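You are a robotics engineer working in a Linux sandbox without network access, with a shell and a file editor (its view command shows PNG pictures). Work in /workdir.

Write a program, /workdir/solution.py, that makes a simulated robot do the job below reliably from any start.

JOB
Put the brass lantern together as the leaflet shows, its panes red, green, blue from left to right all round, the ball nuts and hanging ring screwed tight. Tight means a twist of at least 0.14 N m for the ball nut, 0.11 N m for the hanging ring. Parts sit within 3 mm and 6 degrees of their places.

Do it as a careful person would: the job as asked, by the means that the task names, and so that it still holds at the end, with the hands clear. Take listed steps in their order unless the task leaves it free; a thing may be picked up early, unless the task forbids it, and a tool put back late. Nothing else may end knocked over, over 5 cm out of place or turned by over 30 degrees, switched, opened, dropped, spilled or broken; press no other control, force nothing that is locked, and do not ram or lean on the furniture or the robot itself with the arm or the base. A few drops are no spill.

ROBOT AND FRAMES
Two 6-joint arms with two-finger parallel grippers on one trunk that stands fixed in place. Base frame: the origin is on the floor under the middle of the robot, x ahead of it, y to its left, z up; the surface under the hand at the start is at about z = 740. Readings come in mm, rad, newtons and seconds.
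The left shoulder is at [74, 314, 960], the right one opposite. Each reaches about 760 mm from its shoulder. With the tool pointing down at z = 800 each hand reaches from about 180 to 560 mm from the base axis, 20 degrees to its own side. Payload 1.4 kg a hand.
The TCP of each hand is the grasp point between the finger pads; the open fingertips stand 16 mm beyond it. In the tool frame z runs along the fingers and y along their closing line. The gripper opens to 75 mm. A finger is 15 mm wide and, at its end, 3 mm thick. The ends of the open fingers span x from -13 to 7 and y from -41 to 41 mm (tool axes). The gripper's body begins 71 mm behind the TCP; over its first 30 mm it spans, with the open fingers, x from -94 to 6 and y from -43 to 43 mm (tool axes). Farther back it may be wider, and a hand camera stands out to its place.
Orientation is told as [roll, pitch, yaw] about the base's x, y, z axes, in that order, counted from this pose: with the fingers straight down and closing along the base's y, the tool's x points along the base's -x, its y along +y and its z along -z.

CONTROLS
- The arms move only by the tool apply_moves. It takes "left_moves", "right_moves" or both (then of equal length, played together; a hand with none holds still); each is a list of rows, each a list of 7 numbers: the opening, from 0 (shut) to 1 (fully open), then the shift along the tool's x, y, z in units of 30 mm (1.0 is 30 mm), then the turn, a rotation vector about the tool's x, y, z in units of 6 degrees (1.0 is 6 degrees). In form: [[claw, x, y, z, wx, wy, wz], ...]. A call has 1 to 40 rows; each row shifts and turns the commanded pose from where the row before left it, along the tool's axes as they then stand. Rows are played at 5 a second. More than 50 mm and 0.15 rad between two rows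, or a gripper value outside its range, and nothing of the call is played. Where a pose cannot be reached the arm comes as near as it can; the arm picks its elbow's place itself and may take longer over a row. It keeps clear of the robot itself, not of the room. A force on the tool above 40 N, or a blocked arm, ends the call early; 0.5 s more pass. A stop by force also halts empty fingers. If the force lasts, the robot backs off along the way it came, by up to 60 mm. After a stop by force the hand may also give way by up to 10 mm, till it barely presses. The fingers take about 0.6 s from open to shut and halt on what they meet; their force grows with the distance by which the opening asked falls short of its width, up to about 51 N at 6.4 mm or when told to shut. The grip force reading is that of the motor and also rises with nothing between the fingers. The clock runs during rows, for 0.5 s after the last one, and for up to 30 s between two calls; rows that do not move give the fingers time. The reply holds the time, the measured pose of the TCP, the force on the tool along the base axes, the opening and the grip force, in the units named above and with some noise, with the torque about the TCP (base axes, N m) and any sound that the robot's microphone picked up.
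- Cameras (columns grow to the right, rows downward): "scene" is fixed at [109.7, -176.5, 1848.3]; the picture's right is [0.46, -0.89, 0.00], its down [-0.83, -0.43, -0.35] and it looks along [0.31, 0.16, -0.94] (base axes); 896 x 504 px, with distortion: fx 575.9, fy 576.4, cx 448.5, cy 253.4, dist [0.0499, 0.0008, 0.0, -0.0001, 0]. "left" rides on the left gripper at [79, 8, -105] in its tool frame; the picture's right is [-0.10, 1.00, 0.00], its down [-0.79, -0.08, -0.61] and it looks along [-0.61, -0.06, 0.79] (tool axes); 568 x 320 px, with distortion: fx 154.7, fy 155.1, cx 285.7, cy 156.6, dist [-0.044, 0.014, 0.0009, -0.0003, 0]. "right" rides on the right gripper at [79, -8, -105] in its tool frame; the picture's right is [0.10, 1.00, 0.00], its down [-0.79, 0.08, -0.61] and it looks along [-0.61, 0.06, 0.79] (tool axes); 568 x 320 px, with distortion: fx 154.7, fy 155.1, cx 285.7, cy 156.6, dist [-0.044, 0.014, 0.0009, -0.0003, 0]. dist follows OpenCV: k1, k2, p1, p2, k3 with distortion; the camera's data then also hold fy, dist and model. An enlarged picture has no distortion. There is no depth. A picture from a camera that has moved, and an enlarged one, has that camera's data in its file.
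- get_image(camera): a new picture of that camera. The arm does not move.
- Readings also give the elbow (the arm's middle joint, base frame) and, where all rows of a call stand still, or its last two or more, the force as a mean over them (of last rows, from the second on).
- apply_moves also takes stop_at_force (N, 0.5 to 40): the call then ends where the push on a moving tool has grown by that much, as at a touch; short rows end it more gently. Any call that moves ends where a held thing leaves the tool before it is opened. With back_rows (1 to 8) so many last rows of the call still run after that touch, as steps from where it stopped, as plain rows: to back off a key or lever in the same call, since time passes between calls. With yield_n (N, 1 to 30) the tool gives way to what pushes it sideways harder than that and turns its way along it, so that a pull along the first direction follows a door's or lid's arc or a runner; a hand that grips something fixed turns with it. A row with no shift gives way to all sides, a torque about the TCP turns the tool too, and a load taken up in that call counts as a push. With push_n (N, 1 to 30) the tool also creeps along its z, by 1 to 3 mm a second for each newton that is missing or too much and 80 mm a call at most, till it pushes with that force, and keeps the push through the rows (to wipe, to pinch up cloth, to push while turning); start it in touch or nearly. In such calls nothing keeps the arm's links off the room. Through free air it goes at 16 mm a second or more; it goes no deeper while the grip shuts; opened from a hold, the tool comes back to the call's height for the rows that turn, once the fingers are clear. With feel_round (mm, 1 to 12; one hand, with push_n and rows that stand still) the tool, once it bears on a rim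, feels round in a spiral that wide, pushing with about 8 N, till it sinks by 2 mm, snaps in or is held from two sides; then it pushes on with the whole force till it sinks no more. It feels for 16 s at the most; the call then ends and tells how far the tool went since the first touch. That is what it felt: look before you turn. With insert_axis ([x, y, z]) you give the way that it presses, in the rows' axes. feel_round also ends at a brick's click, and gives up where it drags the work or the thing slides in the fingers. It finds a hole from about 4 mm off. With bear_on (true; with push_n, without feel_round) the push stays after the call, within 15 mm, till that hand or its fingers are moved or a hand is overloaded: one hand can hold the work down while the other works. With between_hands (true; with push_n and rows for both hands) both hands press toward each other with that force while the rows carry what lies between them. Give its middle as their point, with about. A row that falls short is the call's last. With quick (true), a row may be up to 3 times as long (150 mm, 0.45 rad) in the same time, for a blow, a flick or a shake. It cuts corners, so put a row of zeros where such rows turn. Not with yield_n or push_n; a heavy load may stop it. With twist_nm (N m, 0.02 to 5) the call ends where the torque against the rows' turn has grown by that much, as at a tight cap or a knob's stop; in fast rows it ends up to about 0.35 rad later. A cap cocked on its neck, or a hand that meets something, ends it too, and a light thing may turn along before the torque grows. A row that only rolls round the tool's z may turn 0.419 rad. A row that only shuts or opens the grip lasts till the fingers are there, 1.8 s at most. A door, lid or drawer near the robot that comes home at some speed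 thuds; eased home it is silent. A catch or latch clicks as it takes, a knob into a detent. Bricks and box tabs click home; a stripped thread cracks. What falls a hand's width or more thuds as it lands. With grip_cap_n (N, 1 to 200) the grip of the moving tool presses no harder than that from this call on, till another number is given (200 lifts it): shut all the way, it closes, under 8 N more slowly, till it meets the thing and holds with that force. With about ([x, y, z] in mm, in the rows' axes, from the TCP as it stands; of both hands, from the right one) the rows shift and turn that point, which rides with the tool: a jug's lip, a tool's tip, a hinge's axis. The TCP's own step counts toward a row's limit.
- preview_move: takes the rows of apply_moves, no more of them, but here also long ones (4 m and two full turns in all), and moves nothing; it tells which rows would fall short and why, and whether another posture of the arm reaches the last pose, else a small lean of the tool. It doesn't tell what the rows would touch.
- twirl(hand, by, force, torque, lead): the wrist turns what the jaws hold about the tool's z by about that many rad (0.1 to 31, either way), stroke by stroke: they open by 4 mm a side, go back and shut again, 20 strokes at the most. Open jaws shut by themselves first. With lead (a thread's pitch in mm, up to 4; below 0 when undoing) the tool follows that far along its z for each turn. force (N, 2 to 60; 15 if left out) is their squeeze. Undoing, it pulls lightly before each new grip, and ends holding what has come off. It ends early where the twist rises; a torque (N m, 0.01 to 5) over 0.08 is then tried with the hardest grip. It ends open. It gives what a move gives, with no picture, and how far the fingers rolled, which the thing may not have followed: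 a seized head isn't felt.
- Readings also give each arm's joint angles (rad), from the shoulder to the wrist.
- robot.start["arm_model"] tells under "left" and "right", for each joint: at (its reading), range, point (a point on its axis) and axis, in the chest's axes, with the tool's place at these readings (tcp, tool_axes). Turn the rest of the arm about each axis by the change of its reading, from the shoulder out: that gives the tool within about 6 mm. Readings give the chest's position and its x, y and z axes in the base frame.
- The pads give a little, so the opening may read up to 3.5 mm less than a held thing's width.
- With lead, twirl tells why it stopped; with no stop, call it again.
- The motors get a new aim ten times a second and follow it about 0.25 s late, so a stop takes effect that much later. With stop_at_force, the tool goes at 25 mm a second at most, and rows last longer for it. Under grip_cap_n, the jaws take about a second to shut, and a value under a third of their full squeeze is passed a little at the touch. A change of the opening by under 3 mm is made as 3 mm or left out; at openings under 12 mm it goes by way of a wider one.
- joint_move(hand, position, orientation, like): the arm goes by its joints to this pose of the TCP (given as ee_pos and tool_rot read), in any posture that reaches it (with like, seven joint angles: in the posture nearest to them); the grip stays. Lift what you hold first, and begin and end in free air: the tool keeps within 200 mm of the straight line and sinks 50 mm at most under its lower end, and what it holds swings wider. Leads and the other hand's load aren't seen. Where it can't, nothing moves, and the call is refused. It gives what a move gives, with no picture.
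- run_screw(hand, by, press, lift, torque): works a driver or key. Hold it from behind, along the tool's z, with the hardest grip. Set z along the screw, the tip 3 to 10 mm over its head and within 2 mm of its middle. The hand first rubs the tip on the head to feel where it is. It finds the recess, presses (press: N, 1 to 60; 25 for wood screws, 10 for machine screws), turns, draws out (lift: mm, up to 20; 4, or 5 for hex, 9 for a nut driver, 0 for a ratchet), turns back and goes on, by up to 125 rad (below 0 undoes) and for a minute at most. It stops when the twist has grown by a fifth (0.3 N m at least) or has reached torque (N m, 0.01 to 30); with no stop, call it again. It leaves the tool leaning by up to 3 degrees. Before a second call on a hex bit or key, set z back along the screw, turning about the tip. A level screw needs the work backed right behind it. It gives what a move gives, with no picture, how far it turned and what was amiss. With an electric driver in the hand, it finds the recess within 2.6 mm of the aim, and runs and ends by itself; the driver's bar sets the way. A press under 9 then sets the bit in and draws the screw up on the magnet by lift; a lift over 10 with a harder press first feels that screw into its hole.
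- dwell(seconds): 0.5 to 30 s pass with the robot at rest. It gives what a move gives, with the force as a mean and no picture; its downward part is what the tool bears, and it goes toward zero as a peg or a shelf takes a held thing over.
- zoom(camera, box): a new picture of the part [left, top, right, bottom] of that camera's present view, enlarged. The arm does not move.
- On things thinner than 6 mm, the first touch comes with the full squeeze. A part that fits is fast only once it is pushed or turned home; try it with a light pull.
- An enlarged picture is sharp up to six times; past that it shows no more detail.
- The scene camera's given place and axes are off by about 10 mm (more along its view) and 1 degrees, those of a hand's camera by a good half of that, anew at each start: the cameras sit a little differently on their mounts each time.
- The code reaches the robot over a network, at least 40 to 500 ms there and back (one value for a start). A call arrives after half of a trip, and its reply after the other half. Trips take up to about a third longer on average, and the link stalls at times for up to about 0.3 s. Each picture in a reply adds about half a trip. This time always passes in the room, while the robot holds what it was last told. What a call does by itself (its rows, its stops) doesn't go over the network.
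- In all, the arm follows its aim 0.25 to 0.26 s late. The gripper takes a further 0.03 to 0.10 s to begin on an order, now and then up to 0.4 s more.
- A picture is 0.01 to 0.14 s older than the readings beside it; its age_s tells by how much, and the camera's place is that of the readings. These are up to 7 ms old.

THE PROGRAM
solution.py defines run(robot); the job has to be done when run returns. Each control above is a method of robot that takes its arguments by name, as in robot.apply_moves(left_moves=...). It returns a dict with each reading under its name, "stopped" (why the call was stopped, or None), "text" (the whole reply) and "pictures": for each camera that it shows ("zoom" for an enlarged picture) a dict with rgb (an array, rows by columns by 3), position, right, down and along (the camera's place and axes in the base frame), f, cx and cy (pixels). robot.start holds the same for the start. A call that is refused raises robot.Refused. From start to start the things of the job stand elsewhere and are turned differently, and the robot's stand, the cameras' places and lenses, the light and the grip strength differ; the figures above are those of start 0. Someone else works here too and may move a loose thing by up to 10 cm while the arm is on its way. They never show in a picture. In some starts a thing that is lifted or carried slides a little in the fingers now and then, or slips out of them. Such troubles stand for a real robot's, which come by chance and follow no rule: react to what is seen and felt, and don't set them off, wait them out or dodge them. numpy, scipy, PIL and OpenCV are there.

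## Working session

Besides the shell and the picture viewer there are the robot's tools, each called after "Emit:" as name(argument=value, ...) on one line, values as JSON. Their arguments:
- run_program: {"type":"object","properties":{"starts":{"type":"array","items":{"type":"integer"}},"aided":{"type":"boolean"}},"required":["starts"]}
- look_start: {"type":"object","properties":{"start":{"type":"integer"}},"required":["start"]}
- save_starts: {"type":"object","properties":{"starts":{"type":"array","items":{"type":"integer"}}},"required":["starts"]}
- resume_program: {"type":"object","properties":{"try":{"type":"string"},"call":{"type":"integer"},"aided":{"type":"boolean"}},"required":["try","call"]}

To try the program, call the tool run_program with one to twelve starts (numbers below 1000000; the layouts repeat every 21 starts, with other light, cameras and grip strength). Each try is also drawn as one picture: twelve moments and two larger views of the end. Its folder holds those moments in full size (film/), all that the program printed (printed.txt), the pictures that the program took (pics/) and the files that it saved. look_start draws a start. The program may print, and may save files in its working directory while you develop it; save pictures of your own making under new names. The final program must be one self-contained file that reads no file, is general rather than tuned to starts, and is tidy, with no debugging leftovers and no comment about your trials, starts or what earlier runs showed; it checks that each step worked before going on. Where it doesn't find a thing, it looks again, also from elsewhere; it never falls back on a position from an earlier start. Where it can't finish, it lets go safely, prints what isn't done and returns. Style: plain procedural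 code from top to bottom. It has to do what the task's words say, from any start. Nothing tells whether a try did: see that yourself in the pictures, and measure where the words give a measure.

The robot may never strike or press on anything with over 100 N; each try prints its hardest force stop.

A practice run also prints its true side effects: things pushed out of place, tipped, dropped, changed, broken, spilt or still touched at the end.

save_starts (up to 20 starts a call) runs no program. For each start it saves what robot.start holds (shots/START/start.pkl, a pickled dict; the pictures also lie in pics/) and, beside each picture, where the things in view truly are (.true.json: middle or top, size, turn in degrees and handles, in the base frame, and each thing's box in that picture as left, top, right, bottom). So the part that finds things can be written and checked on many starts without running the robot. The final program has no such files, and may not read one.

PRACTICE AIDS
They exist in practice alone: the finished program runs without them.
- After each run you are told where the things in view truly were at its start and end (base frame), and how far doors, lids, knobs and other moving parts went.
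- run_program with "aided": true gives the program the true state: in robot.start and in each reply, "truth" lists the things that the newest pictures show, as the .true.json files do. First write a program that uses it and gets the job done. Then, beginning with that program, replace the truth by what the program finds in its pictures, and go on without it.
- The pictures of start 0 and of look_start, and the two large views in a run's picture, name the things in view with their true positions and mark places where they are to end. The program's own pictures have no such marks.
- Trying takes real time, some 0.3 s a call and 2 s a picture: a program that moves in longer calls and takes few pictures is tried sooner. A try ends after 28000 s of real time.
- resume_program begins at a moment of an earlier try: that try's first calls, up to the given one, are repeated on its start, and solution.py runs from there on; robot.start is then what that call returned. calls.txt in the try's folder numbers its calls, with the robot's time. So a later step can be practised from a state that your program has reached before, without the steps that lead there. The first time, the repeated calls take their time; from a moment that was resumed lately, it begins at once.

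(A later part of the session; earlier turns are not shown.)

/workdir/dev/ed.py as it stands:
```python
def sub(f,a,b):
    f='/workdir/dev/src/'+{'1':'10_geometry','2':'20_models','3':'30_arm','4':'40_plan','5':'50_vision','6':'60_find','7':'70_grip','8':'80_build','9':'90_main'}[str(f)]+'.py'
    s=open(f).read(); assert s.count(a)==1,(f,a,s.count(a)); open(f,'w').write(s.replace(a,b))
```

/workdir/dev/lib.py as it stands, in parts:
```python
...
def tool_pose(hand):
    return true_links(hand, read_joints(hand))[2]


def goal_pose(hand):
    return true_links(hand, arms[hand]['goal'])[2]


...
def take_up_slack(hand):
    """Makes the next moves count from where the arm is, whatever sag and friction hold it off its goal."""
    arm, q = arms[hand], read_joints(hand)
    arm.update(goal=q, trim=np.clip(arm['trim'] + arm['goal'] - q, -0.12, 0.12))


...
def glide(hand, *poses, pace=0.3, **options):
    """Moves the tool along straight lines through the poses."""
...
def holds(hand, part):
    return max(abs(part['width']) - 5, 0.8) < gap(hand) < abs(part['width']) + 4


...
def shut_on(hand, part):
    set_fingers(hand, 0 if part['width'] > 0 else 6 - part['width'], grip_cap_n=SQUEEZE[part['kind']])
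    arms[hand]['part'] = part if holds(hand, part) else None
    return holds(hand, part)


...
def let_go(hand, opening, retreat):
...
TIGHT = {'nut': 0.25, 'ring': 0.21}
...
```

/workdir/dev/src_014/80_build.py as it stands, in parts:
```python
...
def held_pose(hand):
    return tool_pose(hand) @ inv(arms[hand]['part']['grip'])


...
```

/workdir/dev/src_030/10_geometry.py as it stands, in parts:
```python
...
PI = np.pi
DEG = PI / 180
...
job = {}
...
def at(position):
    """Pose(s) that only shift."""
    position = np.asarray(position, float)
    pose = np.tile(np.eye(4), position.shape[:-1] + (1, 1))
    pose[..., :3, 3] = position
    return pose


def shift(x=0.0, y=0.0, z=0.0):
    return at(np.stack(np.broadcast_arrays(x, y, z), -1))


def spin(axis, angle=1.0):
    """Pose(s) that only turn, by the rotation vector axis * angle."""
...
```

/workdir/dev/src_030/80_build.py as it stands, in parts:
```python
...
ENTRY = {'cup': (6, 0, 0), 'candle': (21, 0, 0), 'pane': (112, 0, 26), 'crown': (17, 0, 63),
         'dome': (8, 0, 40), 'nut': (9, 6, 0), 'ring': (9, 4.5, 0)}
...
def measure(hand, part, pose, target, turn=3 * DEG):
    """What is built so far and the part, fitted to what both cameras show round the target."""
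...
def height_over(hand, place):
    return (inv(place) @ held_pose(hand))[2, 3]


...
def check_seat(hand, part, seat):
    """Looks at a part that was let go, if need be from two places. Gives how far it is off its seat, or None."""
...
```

```bash
cd /workdir/dev; grep -n -A14 "checkpoint 5pane" ../runs/030_start134/printed.txt | cut -c1-420; sed -n '/^def sight_part/,$p' src/60_find.py
```

```text
51:[242 418s r686 c54] checkpoint 5pane
52-[247 429s r700 c55] located pane 445.7 275.8 800.7 t0 off 1 62/62 
53-[255 440s r715 c55]  grasp l pane gap 4.2 63 nudge -3.1 -0.6 1.1 fit -0.4 0.5 -0.4 0.1 0.0 -0.3 p17
54-[268 456s r748 c56] steer grip change 0.6 -0.6 1.7 -0.1 0.3 -1.0 
55-     261 0.8 15.9 126.2 0.4 0.4 -1.0 | 65/69/59/70 
56-     264 -0.3 1.0 116.8 -0.0 0.2 -0.2 | 67/69/60/71 
57-     267 -0.3 1.0 115.0 -0.0 0.0 -0.3 | 67/69/61/71 
58-[282 485s r816 c56] lower True 115.0(-0.3 1.0 F1) 110.1(-5.0 0.3 F17) 108.7(-3.2 -0.3 F16) 109.2(-0.0 1.6 F16) 108.9(0.8 -0.4 F11) 108.7(0.0 0.5 F17) 108.1(-1.9 0.4 F15) 81.3(-53.5 -1.2 F18) 86.6(-46.2 -1.3 F4) 58.7(-67.3 -1.3 F22) 65.7(-69.9 -1.9 F3) 32.8(-73.5 -2.6 F21) 36.4(-75.7 -2.7 F9) 8.7(-68.8 -10.2 F6) 1.5(-74.7 -10.3 F9)
59-   ~ heard: thud
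60-[286 487s r823 c57] SEATED pane
61-     285 -4.0 1.6 1.4 1.9 0.8 -2.3 | 65/69/41/39 
62-[286 487s r823 c57] checkpoint 6pane
63-[291 496s r842 c57] located pane 526.5 190.2 801.1 t0 off 2 57/63 
64-[300 509s r859 c57]  grasp l pane gap 4.2 67 nudge -2.0 -0.1 0.6 fit -1.4 0.4 -0.4 0.3 -0.0 -0.1 p17
65-[310 526s r893 c58] steer grip change 0.1 0.7 -0.3 0.2 0.1 0.7 
def sight_part(hand, part, reach, least):
    """Looks for the part within reach of its place, and notes where it is. Tells whether it showed clearly."""
    kind, views = part['kind'], look_at(hand, part, reach)
    found = match(views, part, [middle_of(part)] * 2, reach, least)
    if found is None:
        return False
    part['pose'] = found['pose']
    if kind == 'crown' or (kind == 'cup' and 'fallen' in part):
        part['pose'] = right_way_round(views, kind, found['pose'])
    return found['score'] > 0.45


def sight_on_lantern(hand, part):
    """Tells whether a crown or dome that fell near the lantern lies on top of it."""
    below, top = shift(*part['pose'][:2, 3], TABLE), job['frame']['pose'] @ shift(z=STUD_TOP)
    if part['kind'] in ('crown', 'dome') and 'fallen' in part and norm((below - top)[:2, 3]) < 140:
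        part['pose'] = top
        if sight_part(hand, part, 70, 0.2) and sight_part(hand, part, 25, 0.2) and on_lantern(part):
            return True
        part['pose'] = below
    return False


def locate(hand, part):
    """Measures the part from two sides, searching for it if it has moved."""
    if sight_on_lantern(hand, part):
        return
    for attempt, reach in enumerate((25, 130, 25, 200, 25, 0, 25, 25)):
        if attempt == 3:
            part['fallen'] = True
        if not reach:
            find_parts([part])
        elif sight_part(hand, part, reach, 0.45 - 0.025 * attempt) and reach == 25:
            return
    raise RuntimeError('the %s could not be measured' % part['kind'])
```

```bash
cd /workdir/dev; cat > p60.py <<'E'
from ed import sub
sub(8, '''        base, found = measure(hand, part, held_pose(hand), target)
        if not holds(hand, part) or min(base['score'], found['scores'][1]) < 0.38:
            return None
        if kind == 'cup':
            found['pose'][:3, :3] = held_pose(hand)[:3, :3]
        if kind != 'cup' or found['scores'][0] > 0.42:
            part['grip'] = inv(found['pose']) @ tool_pose(hand)
''', '''        base, found = measure(hand, part, held_pose(hand), target)
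        # Close over its seat, the cup's edges mix with those of the ring that it goes in.
        distinct = kind != 'cup' or len(heights) > 1
        if not holds(hand, part) or base['score'] < 0.38 or (distinct and found['scores'][1] < 0.38):
            return None
        if kind == 'cup':
            found['pose'][:3, :3] = held_pose(hand)[:3, :3]
        if kind != 'cup' or (distinct and found['scores'][0] > 0.42):
            part['grip'] = inv(found['pose']) @ tool_pose(hand)
'''.replace('distinct', 'plain'))
sub(8, '''    """Dabs the part onto its place, each time a little elsewhere, until it goes in."""
    entry, end, _ = ENTRY[part['kind']]
    take_up_slack(hand)
    top, down, drift = goal_pose(hand), shift(z=entry - 8 - height_over(hand, place)), np.zeros(3)
    for attempt in range(7):
        offset = 0.6 * attempt ** 0.5 * spin(Z, 2.4 * attempt)[:3, 0]
        aside = at(offset - drift) @ top
        glide(hand, *[aside, aside][:2 * attempt], down @ aside, pace=0.1)
        if height_over(hand, place) < max(entry - 3.5, end + 1):
            return True
''', '''    """Dabs the part onto its place, each time a little elsewhere. Tells whether it has gone in."""
    entry, end, radius = ENTRY[part['kind']]
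    take_up_slack(hand)
    top, down, drift = goal_pose(hand), shift(z=entry - 8 - height_over(hand, place)), np.zeros(3)
    for attempt, sway in enumerate((0, 0.5, -0.5)):
        offset = 0.7 * attempt ** 0.5 * spin(Z, job['random'].uniform(-PI, PI))[:3, 0]
        aside = at(offset - drift) @ place @ spin(Z, sway / (radius or np.inf)) @ inv(place) @ top
        glide(hand, *[aside, aside][:2 * attempt], down @ aside, pace=0.1)
        blocked = part['kind'] == 'pane' and job['readings'][hand + '_wrist_force'][2] > 9
        if height_over(hand, place) < max(entry - (6 if blocked else 3.5), end + 1):
            return True
''')
sub(8, '''        height = height_over(hand, place)
        if height < end + 3:
            return True
        step = min(height - end + 1, 40 if height > 45 else 25)
''', '''        height = height_over(hand, place)
        if norm((held_pose(hand) - place)[:2, 3]) > 22:
            return False
        if height < end + 3:
            return True
        step = min(height - end + 1, 40 if height > 45 else 25)
''')
sub(8, '''        if found['score'] > 0.35:
''', '''        if found['score'] > (0.45 if part['kind'] == 'pane' else 0.35):
''')
sub(8, '''    let_go(hand, opening, Z * {'cup': 110, 'candle': 85, 'ring': 8}.get(kind, 35))
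    if tight:
        part['seat'] = seat
        return True
    error = check_seat(hand, part, seat)
    if 'seat' in part:
        return True
    if error is not None and kind not in TIGHT and norm(error[:2]) < 10 and norm(error[3:5]) < 12 * DEG:
        tool = at((part['pose'] - believed)[:3, 3]) @ tool
        glide(hand, shift(z=20) @ tool, tool, pace=0.2)
        if not shut_on(hand, part):
            let_go(hand, opening, Z * 60)
    return False
''', '''    retreat = Z * {'cup': 110, 'candle': 85, 'ring': 8}.get(kind, 35)
    let_go(hand, opening, retreat)
    if tight:
        part['seat'] = seat
        return True
    error = check_seat(hand, part, seat)
    for attempt in range(3):
        if 'seat' in part or error is None or kind in TIGHT or norm(error[:2]) > 10 or norm(error[3:5]) > 12 * DEG:
            break
        again = at((part['pose'] - believed)[:3, 3] - 2 * attempt * Z) @ tool
        glide(hand, shift(z=20) @ again, again, pace=0.2)
        if shut_on(hand, part):
            break
        let_go(hand, opening, retreat)
        error = check_seat(hand, part, seat)
    return 'seat' in part
''')
sub(8, '''    for _ in range(4):
        place = steer''', '''    for _ in range(6):
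        place = steer''')
E
python3 p60.py; sed -n '/^def steer/,/^def rise_to/p' src/80_build.py; grep -n "def spin" -A16 src/10_geometry.py; grep -n "random" src/*.py | head -20
```

```text
def steer(hand, part, seat, heights):
    """Brings the held part down through the heights. Gives the seat's pose as this arm sees it, or None."""
    kind, heights, tries = part['kind'], list(heights), 0
    place = job['frame']['pose'] @ seat
    while tries < 6:
        target = (place @ shift(z=heights[0] + (20 if kind == 'pane' else 0)))[:3, 3]
        base, found = measure(hand, part, held_pose(hand), target)
        # Close over its seat, the cup's edges mix with those of the ring that it goes in.
        plain = kind != 'cup' or len(heights) > 1
        if not holds(hand, part) or base['score'] < 0.38 or (plain and found['scores'][1] < 0.38):
            return None
        if kind == 'cup':
            found['pose'][:3, :3] = held_pose(hand)[:3, :3]
        if kind != 'cup' or (plain and found['scores'][0] > 0.42):
            part['grip'] = inv(found['pose']) @ tool_pose(hand)
        place, tries = base['pose'] @ seat, tries + 1
        error = untwist(inv(base['pose'] @ hover(kind, seat, heights[0])) @ held_pose(hand))
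        miss = np.hypot(norm(error[:2]), ENTRY[kind][2] * error[5]) + 12 * norm(error[3:5])
        if len(heights) == 1 and abs(error[2]) < 2.5 and miss < 0.65 + 0.25 * tries:
            return place
        if len(heights) > 1 and miss < 3:
            heights, tries = heights[1:], 0
        gain = np.clip(1.2 - 0.2 * tries, 0.6, 1)
        goal = between(held_pose(hand), base['pose'] @ hover(kind, seat, heights[0]), [gain])[0]
        take_up_slack(hand)
        glide(hand, goal @ part['grip'], pace=0.2)
    return place if len(heights) == 1 and miss < 3.5 else None


def height_over(hand, place):
    return (inv(place) @ held_pose(hand))[2, 3]


def enter(hand, part, place):
    """Dabs the part onto its place, each time a little elsewhere. Tells whether it has gone in."""
    entry, end, radius = ENTRY[part['kind']]
    take_up_slack(hand)
    top, down, drift = goal_pose(hand), shift(z=entry - 8 - height_over(hand, place)), np.zeros(3)
    for attempt, sway in enumerate((0, 0.5, -0.5)):
        offset = 0.7 * attempt ** 0.5 * spin(Z, job['random'].uniform(-PI, PI))[:3, 0]
        aside = at(offset - drift) @ place @ spin(Z, sway / (radius or np.inf)) @ inv(place) @ top
        glide(hand, *[aside, aside][:2 * attempt], down @ aside, pace=0.1)
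        blocked = part['kind'] == 'pane' and job['readings'][hand + '_wrist_force'][2] > 9
        if height_over(hand, place) < max(entry - (6 if blocked else 3.5), end + 1):
            return True
        drift += np.clip((held_pose(hand) - place)[:3, 3] - offset, -1.5, 1.5) * (1, 1, 0) / (attempt + 1.5)
    glide(hand, top)
    return False


def lower(hand, part, place):
    """Lowers a part that has entered, a little at a time. Tells whether it is far enough down to be let go."""
    end = ENTRY[part['kind']][1]
    for _ in range(8):
        height = height_over(hand, place)
        if norm((held_pose(hand) - place)[:2, 3]) > 22:
            return False
        if height < end + 3:
            return True
        step = min(height - end + 1, 40 if height > 45 else 25)
        take_up_slack(hand)
        glide(hand, shift(z=-step) @ goal_pose(hand), pace=0.17)
        if height - height_over(hand, place) < step - 3:
            if height_over(hand, place) < end + (20 if part['kind'] == 'pane' else 5):
                return True
            glide(hand, shift(z=step - height + height_over(hand, place)) @ goal_pose(hand))
    return False


def rise_to(hand, place, height):
37:def spin(axis, angle=1.0):
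38-    """Pose(s) that only turn, by the rotation vector axis * angle."""
39-    vector = np.asarray(angle, float)[..., None] * axis
40-    size = norm(vector, axis=-1)[..., None, None] + 1e-12
41-    cross = np.cross(np.eye(3), vector[..., None, :]) / size
42-    pose = at(np.zeros_like(vector))
43-    pose[..., :3, :3] += np.sin(size) * cross + (1 - np.cos(size)) * cross @ cross
44-    return pose
45-
46-
47-def twist(six):
48-    """Pose(s) from a shift and a rotation vector."""
49-    return at(six[..., :3]) @ spin(six[..., 3:])
50-
51-
52-def untwist(pose):
53-    turn = Rotation.from_matrix(pose[..., :3, :3].reshape(-1, 3, 3)).as_rotvec()
src/40_plan.py:105:    random = np.random.default_rng(0)
src/40_plan.py:106:    stops = ends[0] + random.uniform(-0.1, 1.1, (600, 1)) * (ends[1] - ends[0])
src/40_plan.py:107:    stops += random.normal(size=(600, 6)) * random.uniform(0.1, 0.7, (600, 1))
src/50_vision.py:84:    random, count = job['random'], 2500
src/50_vision.py:85:    sides = unit(unit(np.asarray(side, float)) + random.normal(size=(count, 3)) * spread)
src/50_vision.py:86:    distances = distance * random.uniform(0.9, 1.35, count)
src/50_vision.py:87:    rays = unit(np.c_[random.uniform(-0.38, -0.24, count), random.uniform(-0.4, 0.4, count), np.ones(count)])
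src/50_vision.py:89:    tools = at(eyes) @ pointing(-sides) @ spin(Z, random.uniform(-PI, PI, count)) @ inv(pointing(rays))
src/50_vision.py:185:    """Improves the silhouette's match by ever finer random steps about the part's middle."""
src/50_vision.py:190:        steps = job['random'].normal(size=(200, 6)) * spread * 0.7 ** stage
src/60_find.py:122:               frame={'kind': 'frame', 'colour': 'brass'}, random=np.random.default_rng(0),
src/60_find.py:300:    for turn in np.array([-1, 1]) * job['random'].uniform(0.6, 0.85):
src/70_grip.py:170:    return costs + 0.4 * part.get('tries', 0) * job['random'].random(len(costs))
src/70_grip.py:281:    taker, random, count = other(giver), job['random'], 2000
src/70_grip.py:282:    places = at(random.uniform((280, -150, 860), (440, 150, 1020), (count, 3)))
src/70_grip.py:283:    places = places @ spin(random.uniform(-2, 2, (count, 3)))
src/80_build.py:95:        offset = 0.7 * attempt ** 0.5 * spin(Z, job['random'].uniform(-PI, PI))[:3, 0]
```

```bash
cd /workdir/dev; cat src/10_geometry.py src/20_models.py src/50_vision.py
```

```text
"""Puts the brass lantern together.

The hand cameras fit models of the parts to their pictures. Views of the frame first calibrate both
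arms. The frame is then pulled within reach and each part is picked, measured in the fingers,
steered over its place, set in and checked. Lengths are in mm, angles in rad, poses are 4 x 4 matrices.
"""
import cv2
import numpy as np
from numpy.linalg import inv, norm
from scipy.optimize import least_squares
from scipy.spatial.transform import Rotation

X, Y, Z = np.eye(3)
PI = np.pi
DEG = PI / 180
SIDE = {'left': 1, 'right': -1}
TABLE = 740.0

job = {}
arms = {}


# ---------------------------------------------------------------- geometry

def at(position):
    """Pose(s) that only shift."""
    position = np.asarray(position, float)
    pose = np.tile(np.eye(4), position.shape[:-1] + (1, 1))
    pose[..., :3, 3] = position
    return pose


def shift(x=0.0, y=0.0, z=0.0):
    return at(np.stack(np.broadcast_arrays(x, y, z), -1))


def spin(axis, angle=1.0):
    """Pose(s) that only turn, by the rotation vector axis * angle."""
    vector = np.asarray(angle, float)[..., None] * axis
    size = norm(vector, axis=-1)[..., None, None] + 1e-12
    cross = np.cross(np.eye(3), vector[..., None, :]) / size
    pose = at(np.zeros_like(vector))
    pose[..., :3, :3] += np.sin(size) * cross + (1 - np.cos(size)) * cross @ cross
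    return pose


def twist(six):
    """Pose(s) from a shift and a rotation vector."""
    return at(six[..., :3]) @ spin(six[..., 3:])


def untwist(pose):
    turn = Rotation.from_matrix(pose[..., :3, :3].reshape(-1, 3, 3)).as_rotvec()
    return np.concatenate([pose[..., :3, 3], turn.reshape(pose.shape[:-2] + (3,))], -1)


def apply(pose, points):
    """Points (n x 3) as placed by each of the poses."""
    return np.asarray(points, float) @ np.swapaxes(pose[..., :3, :3], -1, -2) + pose[..., None, :3, 3]


def unit(vector):
    return vector / (norm(vector, axis=-1, keepdims=True) + 1e-12)


def combos(*choices):
    """Every combination of the choices, as one flat array for each."""
    return [axis.ravel() for axis in np.meshgrid(*choices, indexing='ij')]


def around(count):
    return np.arange(count) * 2 * PI / count


def between(start, end, shares):
    """Poses on the straight way from start to end."""
    step = untwist(inv(start) @ end)
    return start[..., None, :, :] @ twist(step[..., None, :] * np.asarray(shares)[:, None])


def tilt_of(pose):
    return np.arccos(np.clip(pose[..., 2, 2], -1, 1))


def lies(pose):
    return bool(tilt_of(pose) > 0.6)


def heading_of(vector):
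    return np.arctan2(vector[..., 1], vector[..., 0])


DOWN = spin(Y, PI)


# ---------------------------------------------------------------- models of the parts and the gripper

def solid(points, faces):
    """A closed surface: its triangles, and its edges with the normals of the two faces at each."""
    points = np.asarray(points, float)
    _, first, same = np.unique(points.round(4) + 0.0, axis=0, return_index=True, return_inverse=True)
    faces = first[same.ravel()][faces]
    normals = np.cross(points[faces[:, 1]] - points[faces[:, 0]], points[faces[:, 2]] - points[faces[:, 0]])
    real = norm(normals, axis=1) > 1e-9
    faces, normals = faces[real], unit(normals[real])
    owner, edges = {}, []
    for index, face in enumerate(faces):
        for a, b in zip(face, np.roll(face, -1)):
            other = owner.get((b, a))
            if other is not None and normals[index] @ normals[other] < 0.99999:
                edges.append((a, b, index, other))
            owner[a, b] = index
    edges = np.array(edges)
    pairs = normals[edges[:, 2:]]
    return {'faces': points[faces], 'edges': points[edges[:, :2]], 'normals': pairs,
            'sharp': (pairs[:, 0] * pairs[:, 1]).sum(1) < np.cos(0.56)}


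def bands(rings, count):
    """Triangles that join rings of points."""
    ring, index = combos(np.arange(rings - 1), np.arange(count))
    a, b = ring * count + index, ring * count + (index + 1) % count
    return np.vstack([np.c_[a, b, b + count], np.c_[a, b + count, a + count]])


def lathe(profile, sides):
    """Turns a profile of (radius, height) points about z."""
    points = [(r * np.cos(a), r * np.sin(a), z) for r, z in profile for a in around(sides)]
    return solid(points, bands(len(profile), sides))


def loft(rings, cap=((0, 1, 2), (0, 2, 3))):
    """Joins rings of points from the bottom up, and closes both ends with the cap's triangles."""
    count, cap = len(rings[0]), np.array(cap)
    faces = [bands(len(rings), count), cap[:, ::-1], cap + count * (len(rings) - 1)]
    return solid(np.concatenate(rings), np.vstack(faces))


def rectangle(x0, x1, y0, y1, z):
    return [(x0, y0, z), (x1, y0, z), (x1, y1, z), (x0, y1, z)]


def moved(model, pose):
    return {'faces': apply(pose, model['faces']), 'edges': apply(pose, model['edges']),
            'normals': model['normals'] @ pose[:3, :3].T, 'sharp': model['sharp']}


def joined(*models):
    return {key: np.concatenate([model[key] for model in models]) for key in models[0]}


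def block(x, y, low, high, place=np.eye(4), radius=0.0):
    """An obstacle: a box of half widths x and y whose upright edges are rounded."""
    return np.r_[inv(place @ shift(z=(low + high) / 2)).ravel(), x, y, (high - low) / 2, radius]


def drum(radius, low, high, place=np.eye(4)):
    return block(radius, radius, low, high, place, radius)


FLOOR, POST_TOP, STUD_TOP, STUD_CIRCLE, SLOT = 28.0, 140.0, 157.0, 63.5, 55.0
CORNERS = spin(Z, around(6))
SIDES = spin(Z, around(6) + PI / 6)
STUDS = CORNERS[::2] @ shift(STUD_CIRCLE)
LOOP = shift(z=32.7) @ spin(X, PI / 2)
THREADED = [(0, 8), (3, 8), (3, 0), (10.9, 0), (10.9, 13)]
STUD = lathe([(0, POST_TOP), (3, POST_TOP), (3, STUD_TOP - 1), (2, STUD_TOP), (0, STUD_TOP)], 12)
HOLE = lathe([(0, 7.9), (3.8, 7.9), (3.8, 8.05), (0, 8.05)], 6)
# What tells two turns of a part apart that have the same outline.
MARKS = {'frame': joined(*[moved(STUD, pose) for pose in STUDS]),
         'crown': joined(*[moved(HOLE, pose) for pose in STUDS]),
         'cup': lathe([(0, 23.9), (19.7, 23.9), (19.7, 24.05), (0, 24.05)], 24)}


def frame_model():
    base = lathe([(0, 0), (80, 0), (80, 3), (70.3, 12.7), (70.3, 20.5), (76, 27.5), (76, FLOOR), (0, FLOOR)], 6)
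    seat = lathe([(23.5, FLOOR), (26, FLOOR), (26, 34), (23.5, 34), (23.5, FLOOR)], 24)
    jaw = apply(SIDES[0], [(61.1, -21.15, 0), (58, -21.15, 0), (58, -26.8, 0),
                           (52, -26.8, 0), (52, -21.15, 0), (49, -21.15, 0)])
    section = np.vstack([[70.55, 0, 0], jaw, [56.6, 0, 0], jaw[::-1] * (1, -1, 1)])
    half = np.array([(0, 1, 3), (1, 2, 3), (0, 3, 4), (0, 4, 7), (4, 5, 6), (4, 6, 7)])
    post = loft([section + FLOOR * Z, section + POST_TOP * Z], np.vstack([half, (14 - half[:, ::-1]) % 14]))
    return joined(base, seat, *[moved(post, pose) for pose in CORNERS], MARKS['frame'])


def pane_model():
    rims = [(26, 0, 2.5), (22.3, 3.7, 2.5), (22.3, 3.7, 1.5), (0, 55, 1.5)]
    rims = [(w, edge, -y) for w, edge, y in rims[::-1]] + rims
    rings = [[(-w, y, edge), (-w, y, 110 - edge), (w, y, 110 - edge), (w, y, edge)] for w, edge, y in rims]
    return solid(np.concatenate(rings), bands(len(rings), 4))


def dome_model():
    roof = lathe([(0, 0), (42, 0), (42, 8), (50.5, 8), (43, 41), (12.9, 69), (0, 69)], 6)
    return joined(roof, lathe([(0, 69), (11, 69), (11, 86), (3, 86), (3, 95), (0, 95)], 12))


def ring_model():
    tube = [(16.3 + 2.8 * np.cos(a), 2.8 * np.sin(a)) for a in np.r_[around(12), 0]]
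    return joined(lathe(THREADED + [(7, 13), (7, 16.7), (0, 16.7)], 20), moved(lathe(tube, 12), LOOP))


MODELS = {
    'frame': frame_model(),
    'cup': lathe([(0, 0), (22.5, 0), (22.5, 24), (19.7, 24), (19.7, 3), (0, 3)], 24),
    'candle': lathe([(0, 0), (17.9, 0), (17.9, 61.5), (16, 63.5), (0, 63.5)], 24),
    'pane': pane_model(),
    'crown': joined(lathe([(44.1, 0), (77, 0), (77, 8), (44.1, 8), (44.1, 0)], 6), MARKS['crown']),
    'dome': dome_model(),
    'nut': lathe(THREADED + [(7.7, 14.6), (5.7, 16.3), (7.1, 19.1), (7.5, 21.7),
                             (6.9, 24.5), (5.2, 26.8), (2.7, 28.3), (0, 29)], 20),
    'ring': ring_model(),
}
ROUND = ('cup', 'candle', 'nut')
# What shows of a pane's glass when it stands in its holder, and when it lies.
GLASS = [loft([rectangle(-22.3, 22.3, -1, 1, z) for z in np.linspace(foot, 106.3, 4)]) for foot in (22, 3.7)]
HEIGHT = {kind: model['faces'][..., 2].max() for kind, model in MODELS.items()}
SIZE = {kind: norm(model['faces'] - Z * HEIGHT[kind] / 2, axis=2).max() for kind, model in MODELS.items()}
TURNOVER = {kind: shift(z=height) @ spin(Y, PI) for kind, height in HEIGHT.items()}
BLOCKS = {
    'frame': [drum(80, 0, FLOOR)] + [drum(3.5, POST_TOP, STUD_TOP, pose) for pose in STUDS]
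    + [block(6.1, 6.5, FLOOR, POST_TOP, pose @ shift(SLOT, y)) for pose in SIDES for y in (-27.6, 27.6)],
    'cup': [drum(23, 0, 24)],
    'candle': [drum(18, 0, 64), drum(2, 64, 72)],
    'pane': [block(26, 2.5, 0, 110)],
    'crown': [block(14.3, 36, 0, 8, pose @ shift(52.4)) for pose in SIDES],
    'dome': [drum(50, 0, 45), drum(36, 45, 57), drum(23, 57, 68), drum(11, 68, 95)],
    'nut': [drum(11, 0, 14), drum(8, 14, 29.5)],
    'ring': [drum(11, 0, 15), drum(19.5, -3, 3, LOOP)],
}

# A finger from its root to its tip: z, its extent toward -x, and its thickness.
FINGER = np.array([(-66, -98, 24), (-53, -98, 24), (-45, -71, 21), (-37, -55, 18), (-28, -46, 15), (-20, -38, 12),
                   (-12, -31, 9), (-5, -25, 6.5), (2, -18, 5), (9, -12, 4), (16, -6, 3)], float)
FINGER_BLIND = loft([rectangle(x - 1.5, 9.5, -0.5, thick + 1.5, z + 1.5) for z, x, thick in FINGER[[0, 1, 3, 7, 10]]])
BODY_BLIND = loft([rectangle(-95, 10, -45, 45, z) for z in (-200, -66)])
FINGER_POINTS = np.array([(x, y, z) for z, reach, thick in FINGER
                          for x in np.linspace(reach, 7.5, int(3 - reach / 14)) for y in (0, thick)])
BODY_BALLS = np.array([(x, y, -81, 13) for x in (-78, -53, -28, -3) for y in (-32, -11, 11, 32)]
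                      + [(-44, 0, -110, 34), (-44, 0, -140, 34), (-44, 0, -166, 40), (85, 0, -118, 21)]
                      + [(x, 0, -121, 9) for x in (5, 25, 45, 65)], float)


# ---------------------------------------------------------------- pictures

def camera_pose(hand, q, errors=None):
    errors = arms[hand]['errors'] if errors is None else errors
    return true_links(hand, q, errors)[2] @ arms[hand]['mount'] @ twist(errors[12:])


def lens_of(picture):
    fy = picture.get('fy') or picture['f']
    return np.array([[picture['f'], 0, picture['cx']], [0, fy, picture['cy']], [0, 0, 1]])


def project(lens, local):
    return local[..., :2] / np.maximum(local[..., 2:], 1e-3) * np.diag(lens)[:2] + lens[:2, 2]


def tints_of(rgb):
    """Log ratios of red to green and of green to blue."""
    logs = np.log(cv2.GaussianBlur(rgb.astype(np.float32), (0, 0), 1.0) + 6)
    return logs[..., :2] - logs[..., 1:]


def above(values, level):
    return np.clip((values - level) / 0.16 + 0.5, 0, 1)


def make_view(hand, picture):
    """A picture made ready for fitting: its edge features, colour masks and what the grippers hide."""
    logs = np.log(cv2.GaussianBlur(picture['rgb'].astype(np.float32), (0, 0), 0.7) + 25)
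    tints = tints_of(picture['rgb']) - arms[hand]['wood']
    red, yellow = tints[..., 0], tints[..., 1]
    masks = {'brass': above(yellow, 0.2) * above(red, -0.15) * above(yellow - 0.6 * red, 0),
             'pink': above(red, 0.12) * above(-yellow, 0.26),
             'red': above(red - 0.3 * yellow, 0.12) * above(0.5 * red - yellow, -0.08) * above(yellow, -0.36),
             'green': above(0.5 * yellow - red, 0.16) * above(yellow, -0.3) * above(-red, 0.1),
             'blue': above(0.7 * red - yellow, 0.32) * above(-red, -0.12)}
    blinds = []
    for owner in SIDE:
        tool, half = tool_pose(owner), gap(owner) / 2
        finger = FINGER_BLIND['faces'] + Y * half
        faces = np.concatenate([finger, finger[:, ::-1] * (1, -1, 1), BODY_BLIND['faces']])
        blinds.append(apply(tool, faces))
    q = read_joints(hand)
    view = {'hand': hand, 'q': q, 'camera': camera_pose(hand, q), 'lens': lens_of(picture), 'tints': tints,
            'features': 2 * logs - logs.mean(2, keepdims=True), 'blinds': np.concatenate(blinds)}
    seen = 1 - cover(view, view['blinds'])
    view['masks'] = {name: ((mask - 0.5) * seen).astype(np.float32) for name, mask in masks.items()}
    return view


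def cover(view, faces):
    """Mask of the pixels that the faces cover."""
    mask = np.zeros(view['tints'].shape[:2], np.uint8)
    local = apply(inv(view['camera']), faces)
    for corners in project(view['lens'], local[local[..., 2].min(1) > 10]):
        cv2.fillConvexPoly(mask, corners.round().astype(np.int32), 1)
    return mask


def snap(hand, target, radius):
    """An enlarged view that holds a ball of this radius round the target."""
    whole = arms[hand]['picture']
    size = np.array(whole['rgb'].shape[1::-1], float)
    local = apply(inv(camera_pose(hand, read_joints(hand))), [target])
    distortion = np.array(whole['dist'], float)
    middle = cv2.projectPoints(local, np.zeros(3), np.zeros(3), lens_of(whole), distortion)[0].ravel()
    half = size * np.clip(whole['f'] * radius * norm(local) / local[0, 2] ** 2 / size[1], 1 / 12, 0.49)
    middle = np.clip(middle, half, size - half)
    reply = call('zoom', camera=hand, box=np.r_[middle - half, middle + half].tolist())
    return make_view(hand, reply['pictures']['zoom'])


def pointing(direction):
    """Turn(s) that take z into the direction."""
    return spin(unit(np.cross(Z, direction)), np.arccos(np.clip(direction[..., 2], -1, 1)))


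def take_viewpoint(hand, target, distance, side, spread=0.35, unlike=(), margin=20.0,
                   ignore=(), keep_off=(), face=None):
    """Moves the camera to about that distance and side of the target, with the fingers out of the way.

    It shuns the postures that it is to be unlike, and views that graze the face with that normal.
    """
    random, count = job['random'], 2500
    sides = unit(unit(np.asarray(side, float)) + random.normal(size=(count, 3)) * spread)
    distances = distance * random.uniform(0.9, 1.35, count)
    rays = unit(np.c_[random.uniform(-0.38, -0.24, count), random.uniform(-0.4, 0.4, count), np.ones(count)])
    eyes = target + sides * distances[:, None]
    tools = at(eyes) @ pointing(-sides) @ spin(Z, random.uniform(-PI, PI, count)) @ inv(pointing(rays))
    tools = tools @ at(-arms[hand]['mount'][:3, 3])
    q = joints_for(hand, tools)
    costs = norm(sides - unit(np.asarray(side, float)), axis=1) * 0.5 / spread + 2 * distances / distance
    costs += 0.4 * abs(q - arms[hand]['goal']).max(1)
    if len(unlike):
        costs -= 3 * norm((q[:, None] - unlike) * (1, 1, 1, 1, 1, 0.6), axis=2).min(1)
    if face is not None:
        costs += 12 * np.clip(0.75 - abs(sides @ face), 0, None)
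    sight = target + sides[:, None] * np.linspace(25, 0.7 * distance, 7)[:, None]
    costs += np.clip(15 - distance_to(obstacles(hand, ignore), sight).min(1), 0, 25) / 10
    blocks = np.array([*obstacles(hand), *keep_off])
    crowded = distance_to(blocks, apply(tools, [(0, 0, 0), (85, 0, -118), (-44, 0, -110)])).min(1) < margin + 20
    best = np.argsort(costs + 100 * (leeway(q) < 0) + 10 * crowded)[:300]
    tools, q = tools[best], q[best]
    load = load_points(hand)
    costs = costs[best] + penalties(hand, tools[:, None], gap(hand), blocks, margin, margin + 10, load=load)
    for _ in range(4):
        if costs.min() < np.inf and travel(hand, tools[costs.argmin()]):
            return True
        costs += 3 * (norm(q - q[costs.argmin()], axis=1) < 0.5)
    return False


# ---------------------------------------------------------------- fitting models to pictures

def hidden(points, faces):
    """Which points lie behind one of the faces; both are given in the camera's axes."""
    volume = (faces[:, 0] * np.cross(faces[:, 1], faces[:, 2])).sum(1)
    facing = (volume < -1e-6) & (faces[..., 2].max(1) > 0)
    faces, volume = faces[facing], volume[facing, None]
    points = (points - 0.6 * unit(points)).astype(np.float32)
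    a, b, c = (points @ (np.cross(faces[:, k - 1], faces[:, k]) / volume).T.astype(np.float32) for k in range(3))
    return ((np.minimum(np.minimum(a, b), c) > 0) & (a + b + c > 1)).any(1)


def outline(model, pose, spacing, creases=True):
    """Points along the edges that the model shows at this pose in the camera's axes, and their directions."""
    facing = (model['normals'] * (inv(pose)[:3, 3] - model['edges'][:, :1])).sum(2) > 0
    edges = apply(pose, model['edges'][(facing[:, 0] != facing[:, 1]) | (model['sharp'] & facing.all(1) & creases)])
    spans = edges[:, 1] - edges[:, 0]
    marks = np.r_[0, np.cumsum(norm(np.cross(spans, unit(edges[:, 0])), axis=1) + 1e-9)]
    spots = np.arange(spacing / 2, marks[-1], spacing)
    index = np.searchsorted(marks, spots, 'right') - 1
    shares = (spots - marks[index]) / np.diff(marks)[index]
    return edges[index, 0] + spans[index] * shares[:, None], spans[index]


def sample(image, pixels):
    pixels = pixels.astype(np.float32)
    return cv2.remap(image, pixels[..., 0], pixels[..., 1], cv2.INTER_LINEAR)


def probes(view, part, pose, inset):
    """Points of the part's body, points just inside its silhouette and points just outside, in its own axes."""
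    model, local = GLASS[lies(pose)] if part['kind'] == 'pane' else MODELS[part['kind']], inv(view['camera']) @ pose
    points, spans = outline(model, local, SIZE[part['kind']] / 9, creases=False)
    steps = inset * unit(np.cross(points, spans))
    faces = apply(local, model['faces'])
    left, right = hidden(9 * (points + steps), faces), hidden(9 * (points - steps), faces)
    steps *= np.where(left, 1, -1)[:, None]
    beyond = 2.2 if part['kind'] == 'pane' else 1
    inner, outer = (apply(inv(local), (points + share * steps)[left != right]) for share in (1, -beyond))
    middles = model['faces'].mean(1)
    areas = np.cumsum(norm(np.cross(*np.diff(model['faces'], axis=1).swapaxes(0, 1)), axis=1))
    return middles[np.searchsorted(areas, np.linspace(0.02, 0.98, 16) * areas[-1])], inner, outer


def mask_mean(view, part, poses, points):
    pixels = project(view['lens'], apply(inv(view['camera']) @ poses, points))
    return sample(view['masks'][part['colour']], pixels).mean(-1) if len(points) else np.zeros(len(poses))


def contrast(view, part, poses, points):
    """How well the part's silhouette at each of the poses matches its colour in the picture, up to 1."""
    body, inner, outer = (mask_mean(view, part, poses, each) for each in points)
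    return 0.4 * body + 0.7 * inner - 0.9 * outer


def scan(view, part, middle, reach, rests, step=4.0):
    """Tries the resting poses all over a disc of the table; gives the likely poses, the best first."""
    x, y = combos(*[np.arange(-reach, reach + 1, step)] * 2)
    places = at(np.c_[x + middle[0], y + middle[1], 0 * x][np.hypot(x, y) <= reach])
    found, scores = [np.zeros((0, 4, 4))], [[]]
    for rest in rests:
        points = probes(view, part, shift(middle[0], middle[1]) @ rest, 2.5)
        poses = places[mask_mean(view, part, places, apply(rest, points[0])) > 0.15] @ rest
        if len(poses):
            score = contrast(view, part, poses, points)
            best = np.argsort(-score)[:40]
            found.append(poses[best])
            scores.append(score[best])
    return np.concatenate(found)[np.argsort(-np.concatenate(scores))]


def climb(views, part, pose, spread, rounds=7):
    """Improves the silhouette's match by ever finer random steps about the part's middle."""
    middle, score = shift(z=HEIGHT[part['kind']] / 2), 0.0
    for stage in range(rounds):
        if stage % 3 == 0:
            points = [probes(view, part, pose, 2.5 - 0.2 * stage) for view in views]
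        steps = job['random'].normal(size=(200, 6)) * spread * 0.7 ** stage
        steps[0] = 0
        pivot = at((pose @ middle)[:3, 3])
        poses = pivot @ twist(steps) @ inv(pivot) @ pose
        scores = np.mean([contrast(view, part, poses, each) for view, each in zip(views, points)], 0)
        pose, score = pivot @ twist(steps[np.argsort(-scores)[:8]].mean(0)) @ inv(pivot) @ pose, scores.max()
    return pose, score


def edge_samples(view, camera, model, pose, faces, width):
    """Visible points on the model's edges, how a push moves them across, and the picture's edges near them."""
    lens, local = view['lens'], inv(camera) @ pose
    points, spans = outline(model, local, 5 * norm(local[:3, 3]) / lens[0, 0])
    pixels = project(lens, points)
    keep = (pixels > 4).all(1) & (pixels < np.array(view['tints'].shape[1::-1]) - 5).all(1) & (points[:, 2] > 20)
    keep[keep] = ~hidden(points[keep], faces)
    points, pixels = points[keep], pixels[keep]
    if not keep.any():
        return np.zeros((0, 3)), np.zeros((0, 3)), np.zeros((0, 1)), np.zeros((0, 1))
    planes = np.cross(points, spans[keep])
    planes /= norm(planes[:, :2], axis=1, keepdims=True) + 1e-9
    across, steps = planes[:, None, :2], np.arange(-width - 2, width + 3)[:, None]
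    profile = np.mean([sample(view['features'], pixels[:, None] + across * steps + along * across[..., ::-1] * (1, -1))
                       for along in (-1.5, 0, 1.5)], 0)
    slope = norm(profile[:, 2:] - profile[:, :-2], axis=2)
    before, here, after = slope[:, :-2], slope[:, 1:-1], slope[:, 2:]
    peaks = (here > before) & (here >= after) & (here > 0.05)
    offsets = steps[2:-2, 0] + peaks * 0.5 * (before - after) / np.minimum(before - 2 * here + after, -1e-6)
    pushes = planes * lens[0, 0] / points[:, 2:] @ camera[:3, :3].T
    return apply(camera, points), pushes, offsets, peaks * here ** 2 / (here ** 2 + 0.04)


def shift_to_edges(view, model, pose, reach):
    """The shift across the line of sight, up to reach, that lays most of the model's edges on the picture's."""
    camera = view['camera']
    width = int(1.5 * reach * view['lens'][0, 0] / norm((pose - camera)[:3, 3])) + 3
    faces = apply(inv(camera), np.concatenate([apply(pose, model['faces']), view['blinds']]))
    _, pushes, _, weights = edge_samples(view, camera, model, pose, faces, width)
    if len(pushes) < 10:
        return np.zeros(3)
    x, y = combos(*[np.linspace(-reach, reach, 41)] * 2)
    shifts = np.c_[x, y] @ camera[:3, :2].T
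    columns = np.clip((pushes @ shifts.T).round().astype(int) + width, 0, 2 * width)
    votes = np.take_along_axis(cv2.GaussianBlur(weights, (9, 1), 1.5), columns, 1).sum(0)
    return shifts[(votes * (1 - 0.1 * (np.hypot(x, y) / reach) ** 2)).argmax()]


def body(model, pose, pivot, slack, turn):
    """Something to fit: it may shift by about slack and turn by about turn, in the axes of the pivot."""
    return {'model': model, 'pose': pose, 'pivot': pivot, 'sigma': np.r_[slack * np.ones(3), turn * np.ones(3)]}


def fit(views, bodies, blurs=(3, 2, 1.4, 1), shakes=None):
    """Lays the bodies' edges on those in all views. Moves the bodies, and notes how well each is borne out."""
    shakes = shakes or [0.5] * len(views)
    nodes = bodies + [body(None, view['camera'], view['camera'], shake, shake * 0.2 * DEG)
                      for view, shake in zip(views, shakes)]
    prior = np.concatenate([node['sigma'] for node in nodes]) ** -2.0
    state = np.zeros((len(nodes), 6))
    for blur in blurs:
        poses = [node['pivot'] @ twist(six) @ inv(node['pivot']) @ node['pose'] for node, six in zip(nodes, state)]
        solids = np.concatenate([apply(pose, each['model']['faces']) for each, pose in zip(bodies, poses)])
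        terms = []
        for eye, view in enumerate(views, len(bodies)):
            faces = np.concatenate([apply(inv(poses[eye]), solids), apply(inv(view['camera']), view['blinds'])])
            for index, each in enumerate(bodies):
                points, pushes, offsets, weights = edge_samples(view, poses[eye], each['model'], poses[index],
                                                                faces, int(3 * blur) + 2)
                slopes = np.zeros((len(points), len(nodes), 6))
                for node, sign in ((index, 1), (eye, -1)):
                    pivot = nodes[node]['pivot'] @ at(state[node, :3])
                    local = sign * pushes @ pivot[:3, :3]
                    slopes[:, node] = np.c_[local, np.cross(apply(inv(pivot), points), local)]
                terms.append((index, slopes.reshape(len(points), state.size), offsets, weights))
        step = np.zeros(state.size)
        for _ in range(6):
            normal, pull, support = np.diag(prior), -prior * (state.ravel() + step), [[] for _ in bodies]
            for index, slopes, offsets, weights in terms:
                misses = offsets - (slopes @ step)[:, None]
                shares = weights * np.exp(-0.5 * (misses / blur) ** 2)
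                shares /= shares.sum(1, keepdims=True) + 0.25
                normal += slopes.T @ (slopes * shares.sum(1, keepdims=True)) / (2 * blur ** 2)
                pull += slopes.T @ (shares * misses).sum(1) / (2 * blur ** 2)
                support[index].append(shares.sum(1))
            step += np.linalg.solve(normal, pull)
        state += step.reshape(-1, 6)
    for each, six, values in zip(bodies, state, support):
        each['pose'] = each['pivot'] @ twist(six) @ inv(each['pivot']) @ each['pose']
        each['score'] = sum(map(sum, values)) / (sum(map(len, values)) + 10)
        each['scores'] = [sum(value) / (len(value) + 10) for value in values]


def loose_body(kind, pose, slack=4.0, turn=5 * DEG):
    turns = turn * np.array([1, 1, 0.001 if kind in ROUND else 1])
    return body(MODELS[kind], pose, pose @ shift(z=HEIGHT[kind] / 2), slack, turns)


def right_way_round(views, kind, pose):
    """Of the two turns that the outline allows, the one in which the studs, holes or rim show in the pictures."""
    marks, support = MARKS[kind], []
    turns = pose, pose @ (TURNOVER[kind] if kind == 'cup' else CORNERS[1])
    for turned in turns:
        values = []
        for view in views:
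            faces = apply(inv(view['camera']), np.concatenate([apply(turned, MODELS[kind]['faces']), view['blinds']]))
            _, _, offsets, weights = edge_samples(view, view['camera'], marks, turned, faces, 4)
            values.extend((weights * (abs(offsets) < 2.5)).max(1))
        support.append((sum(values) + 1.2) / (len(values) + 5))
    return turns[np.argmax(support)]
```

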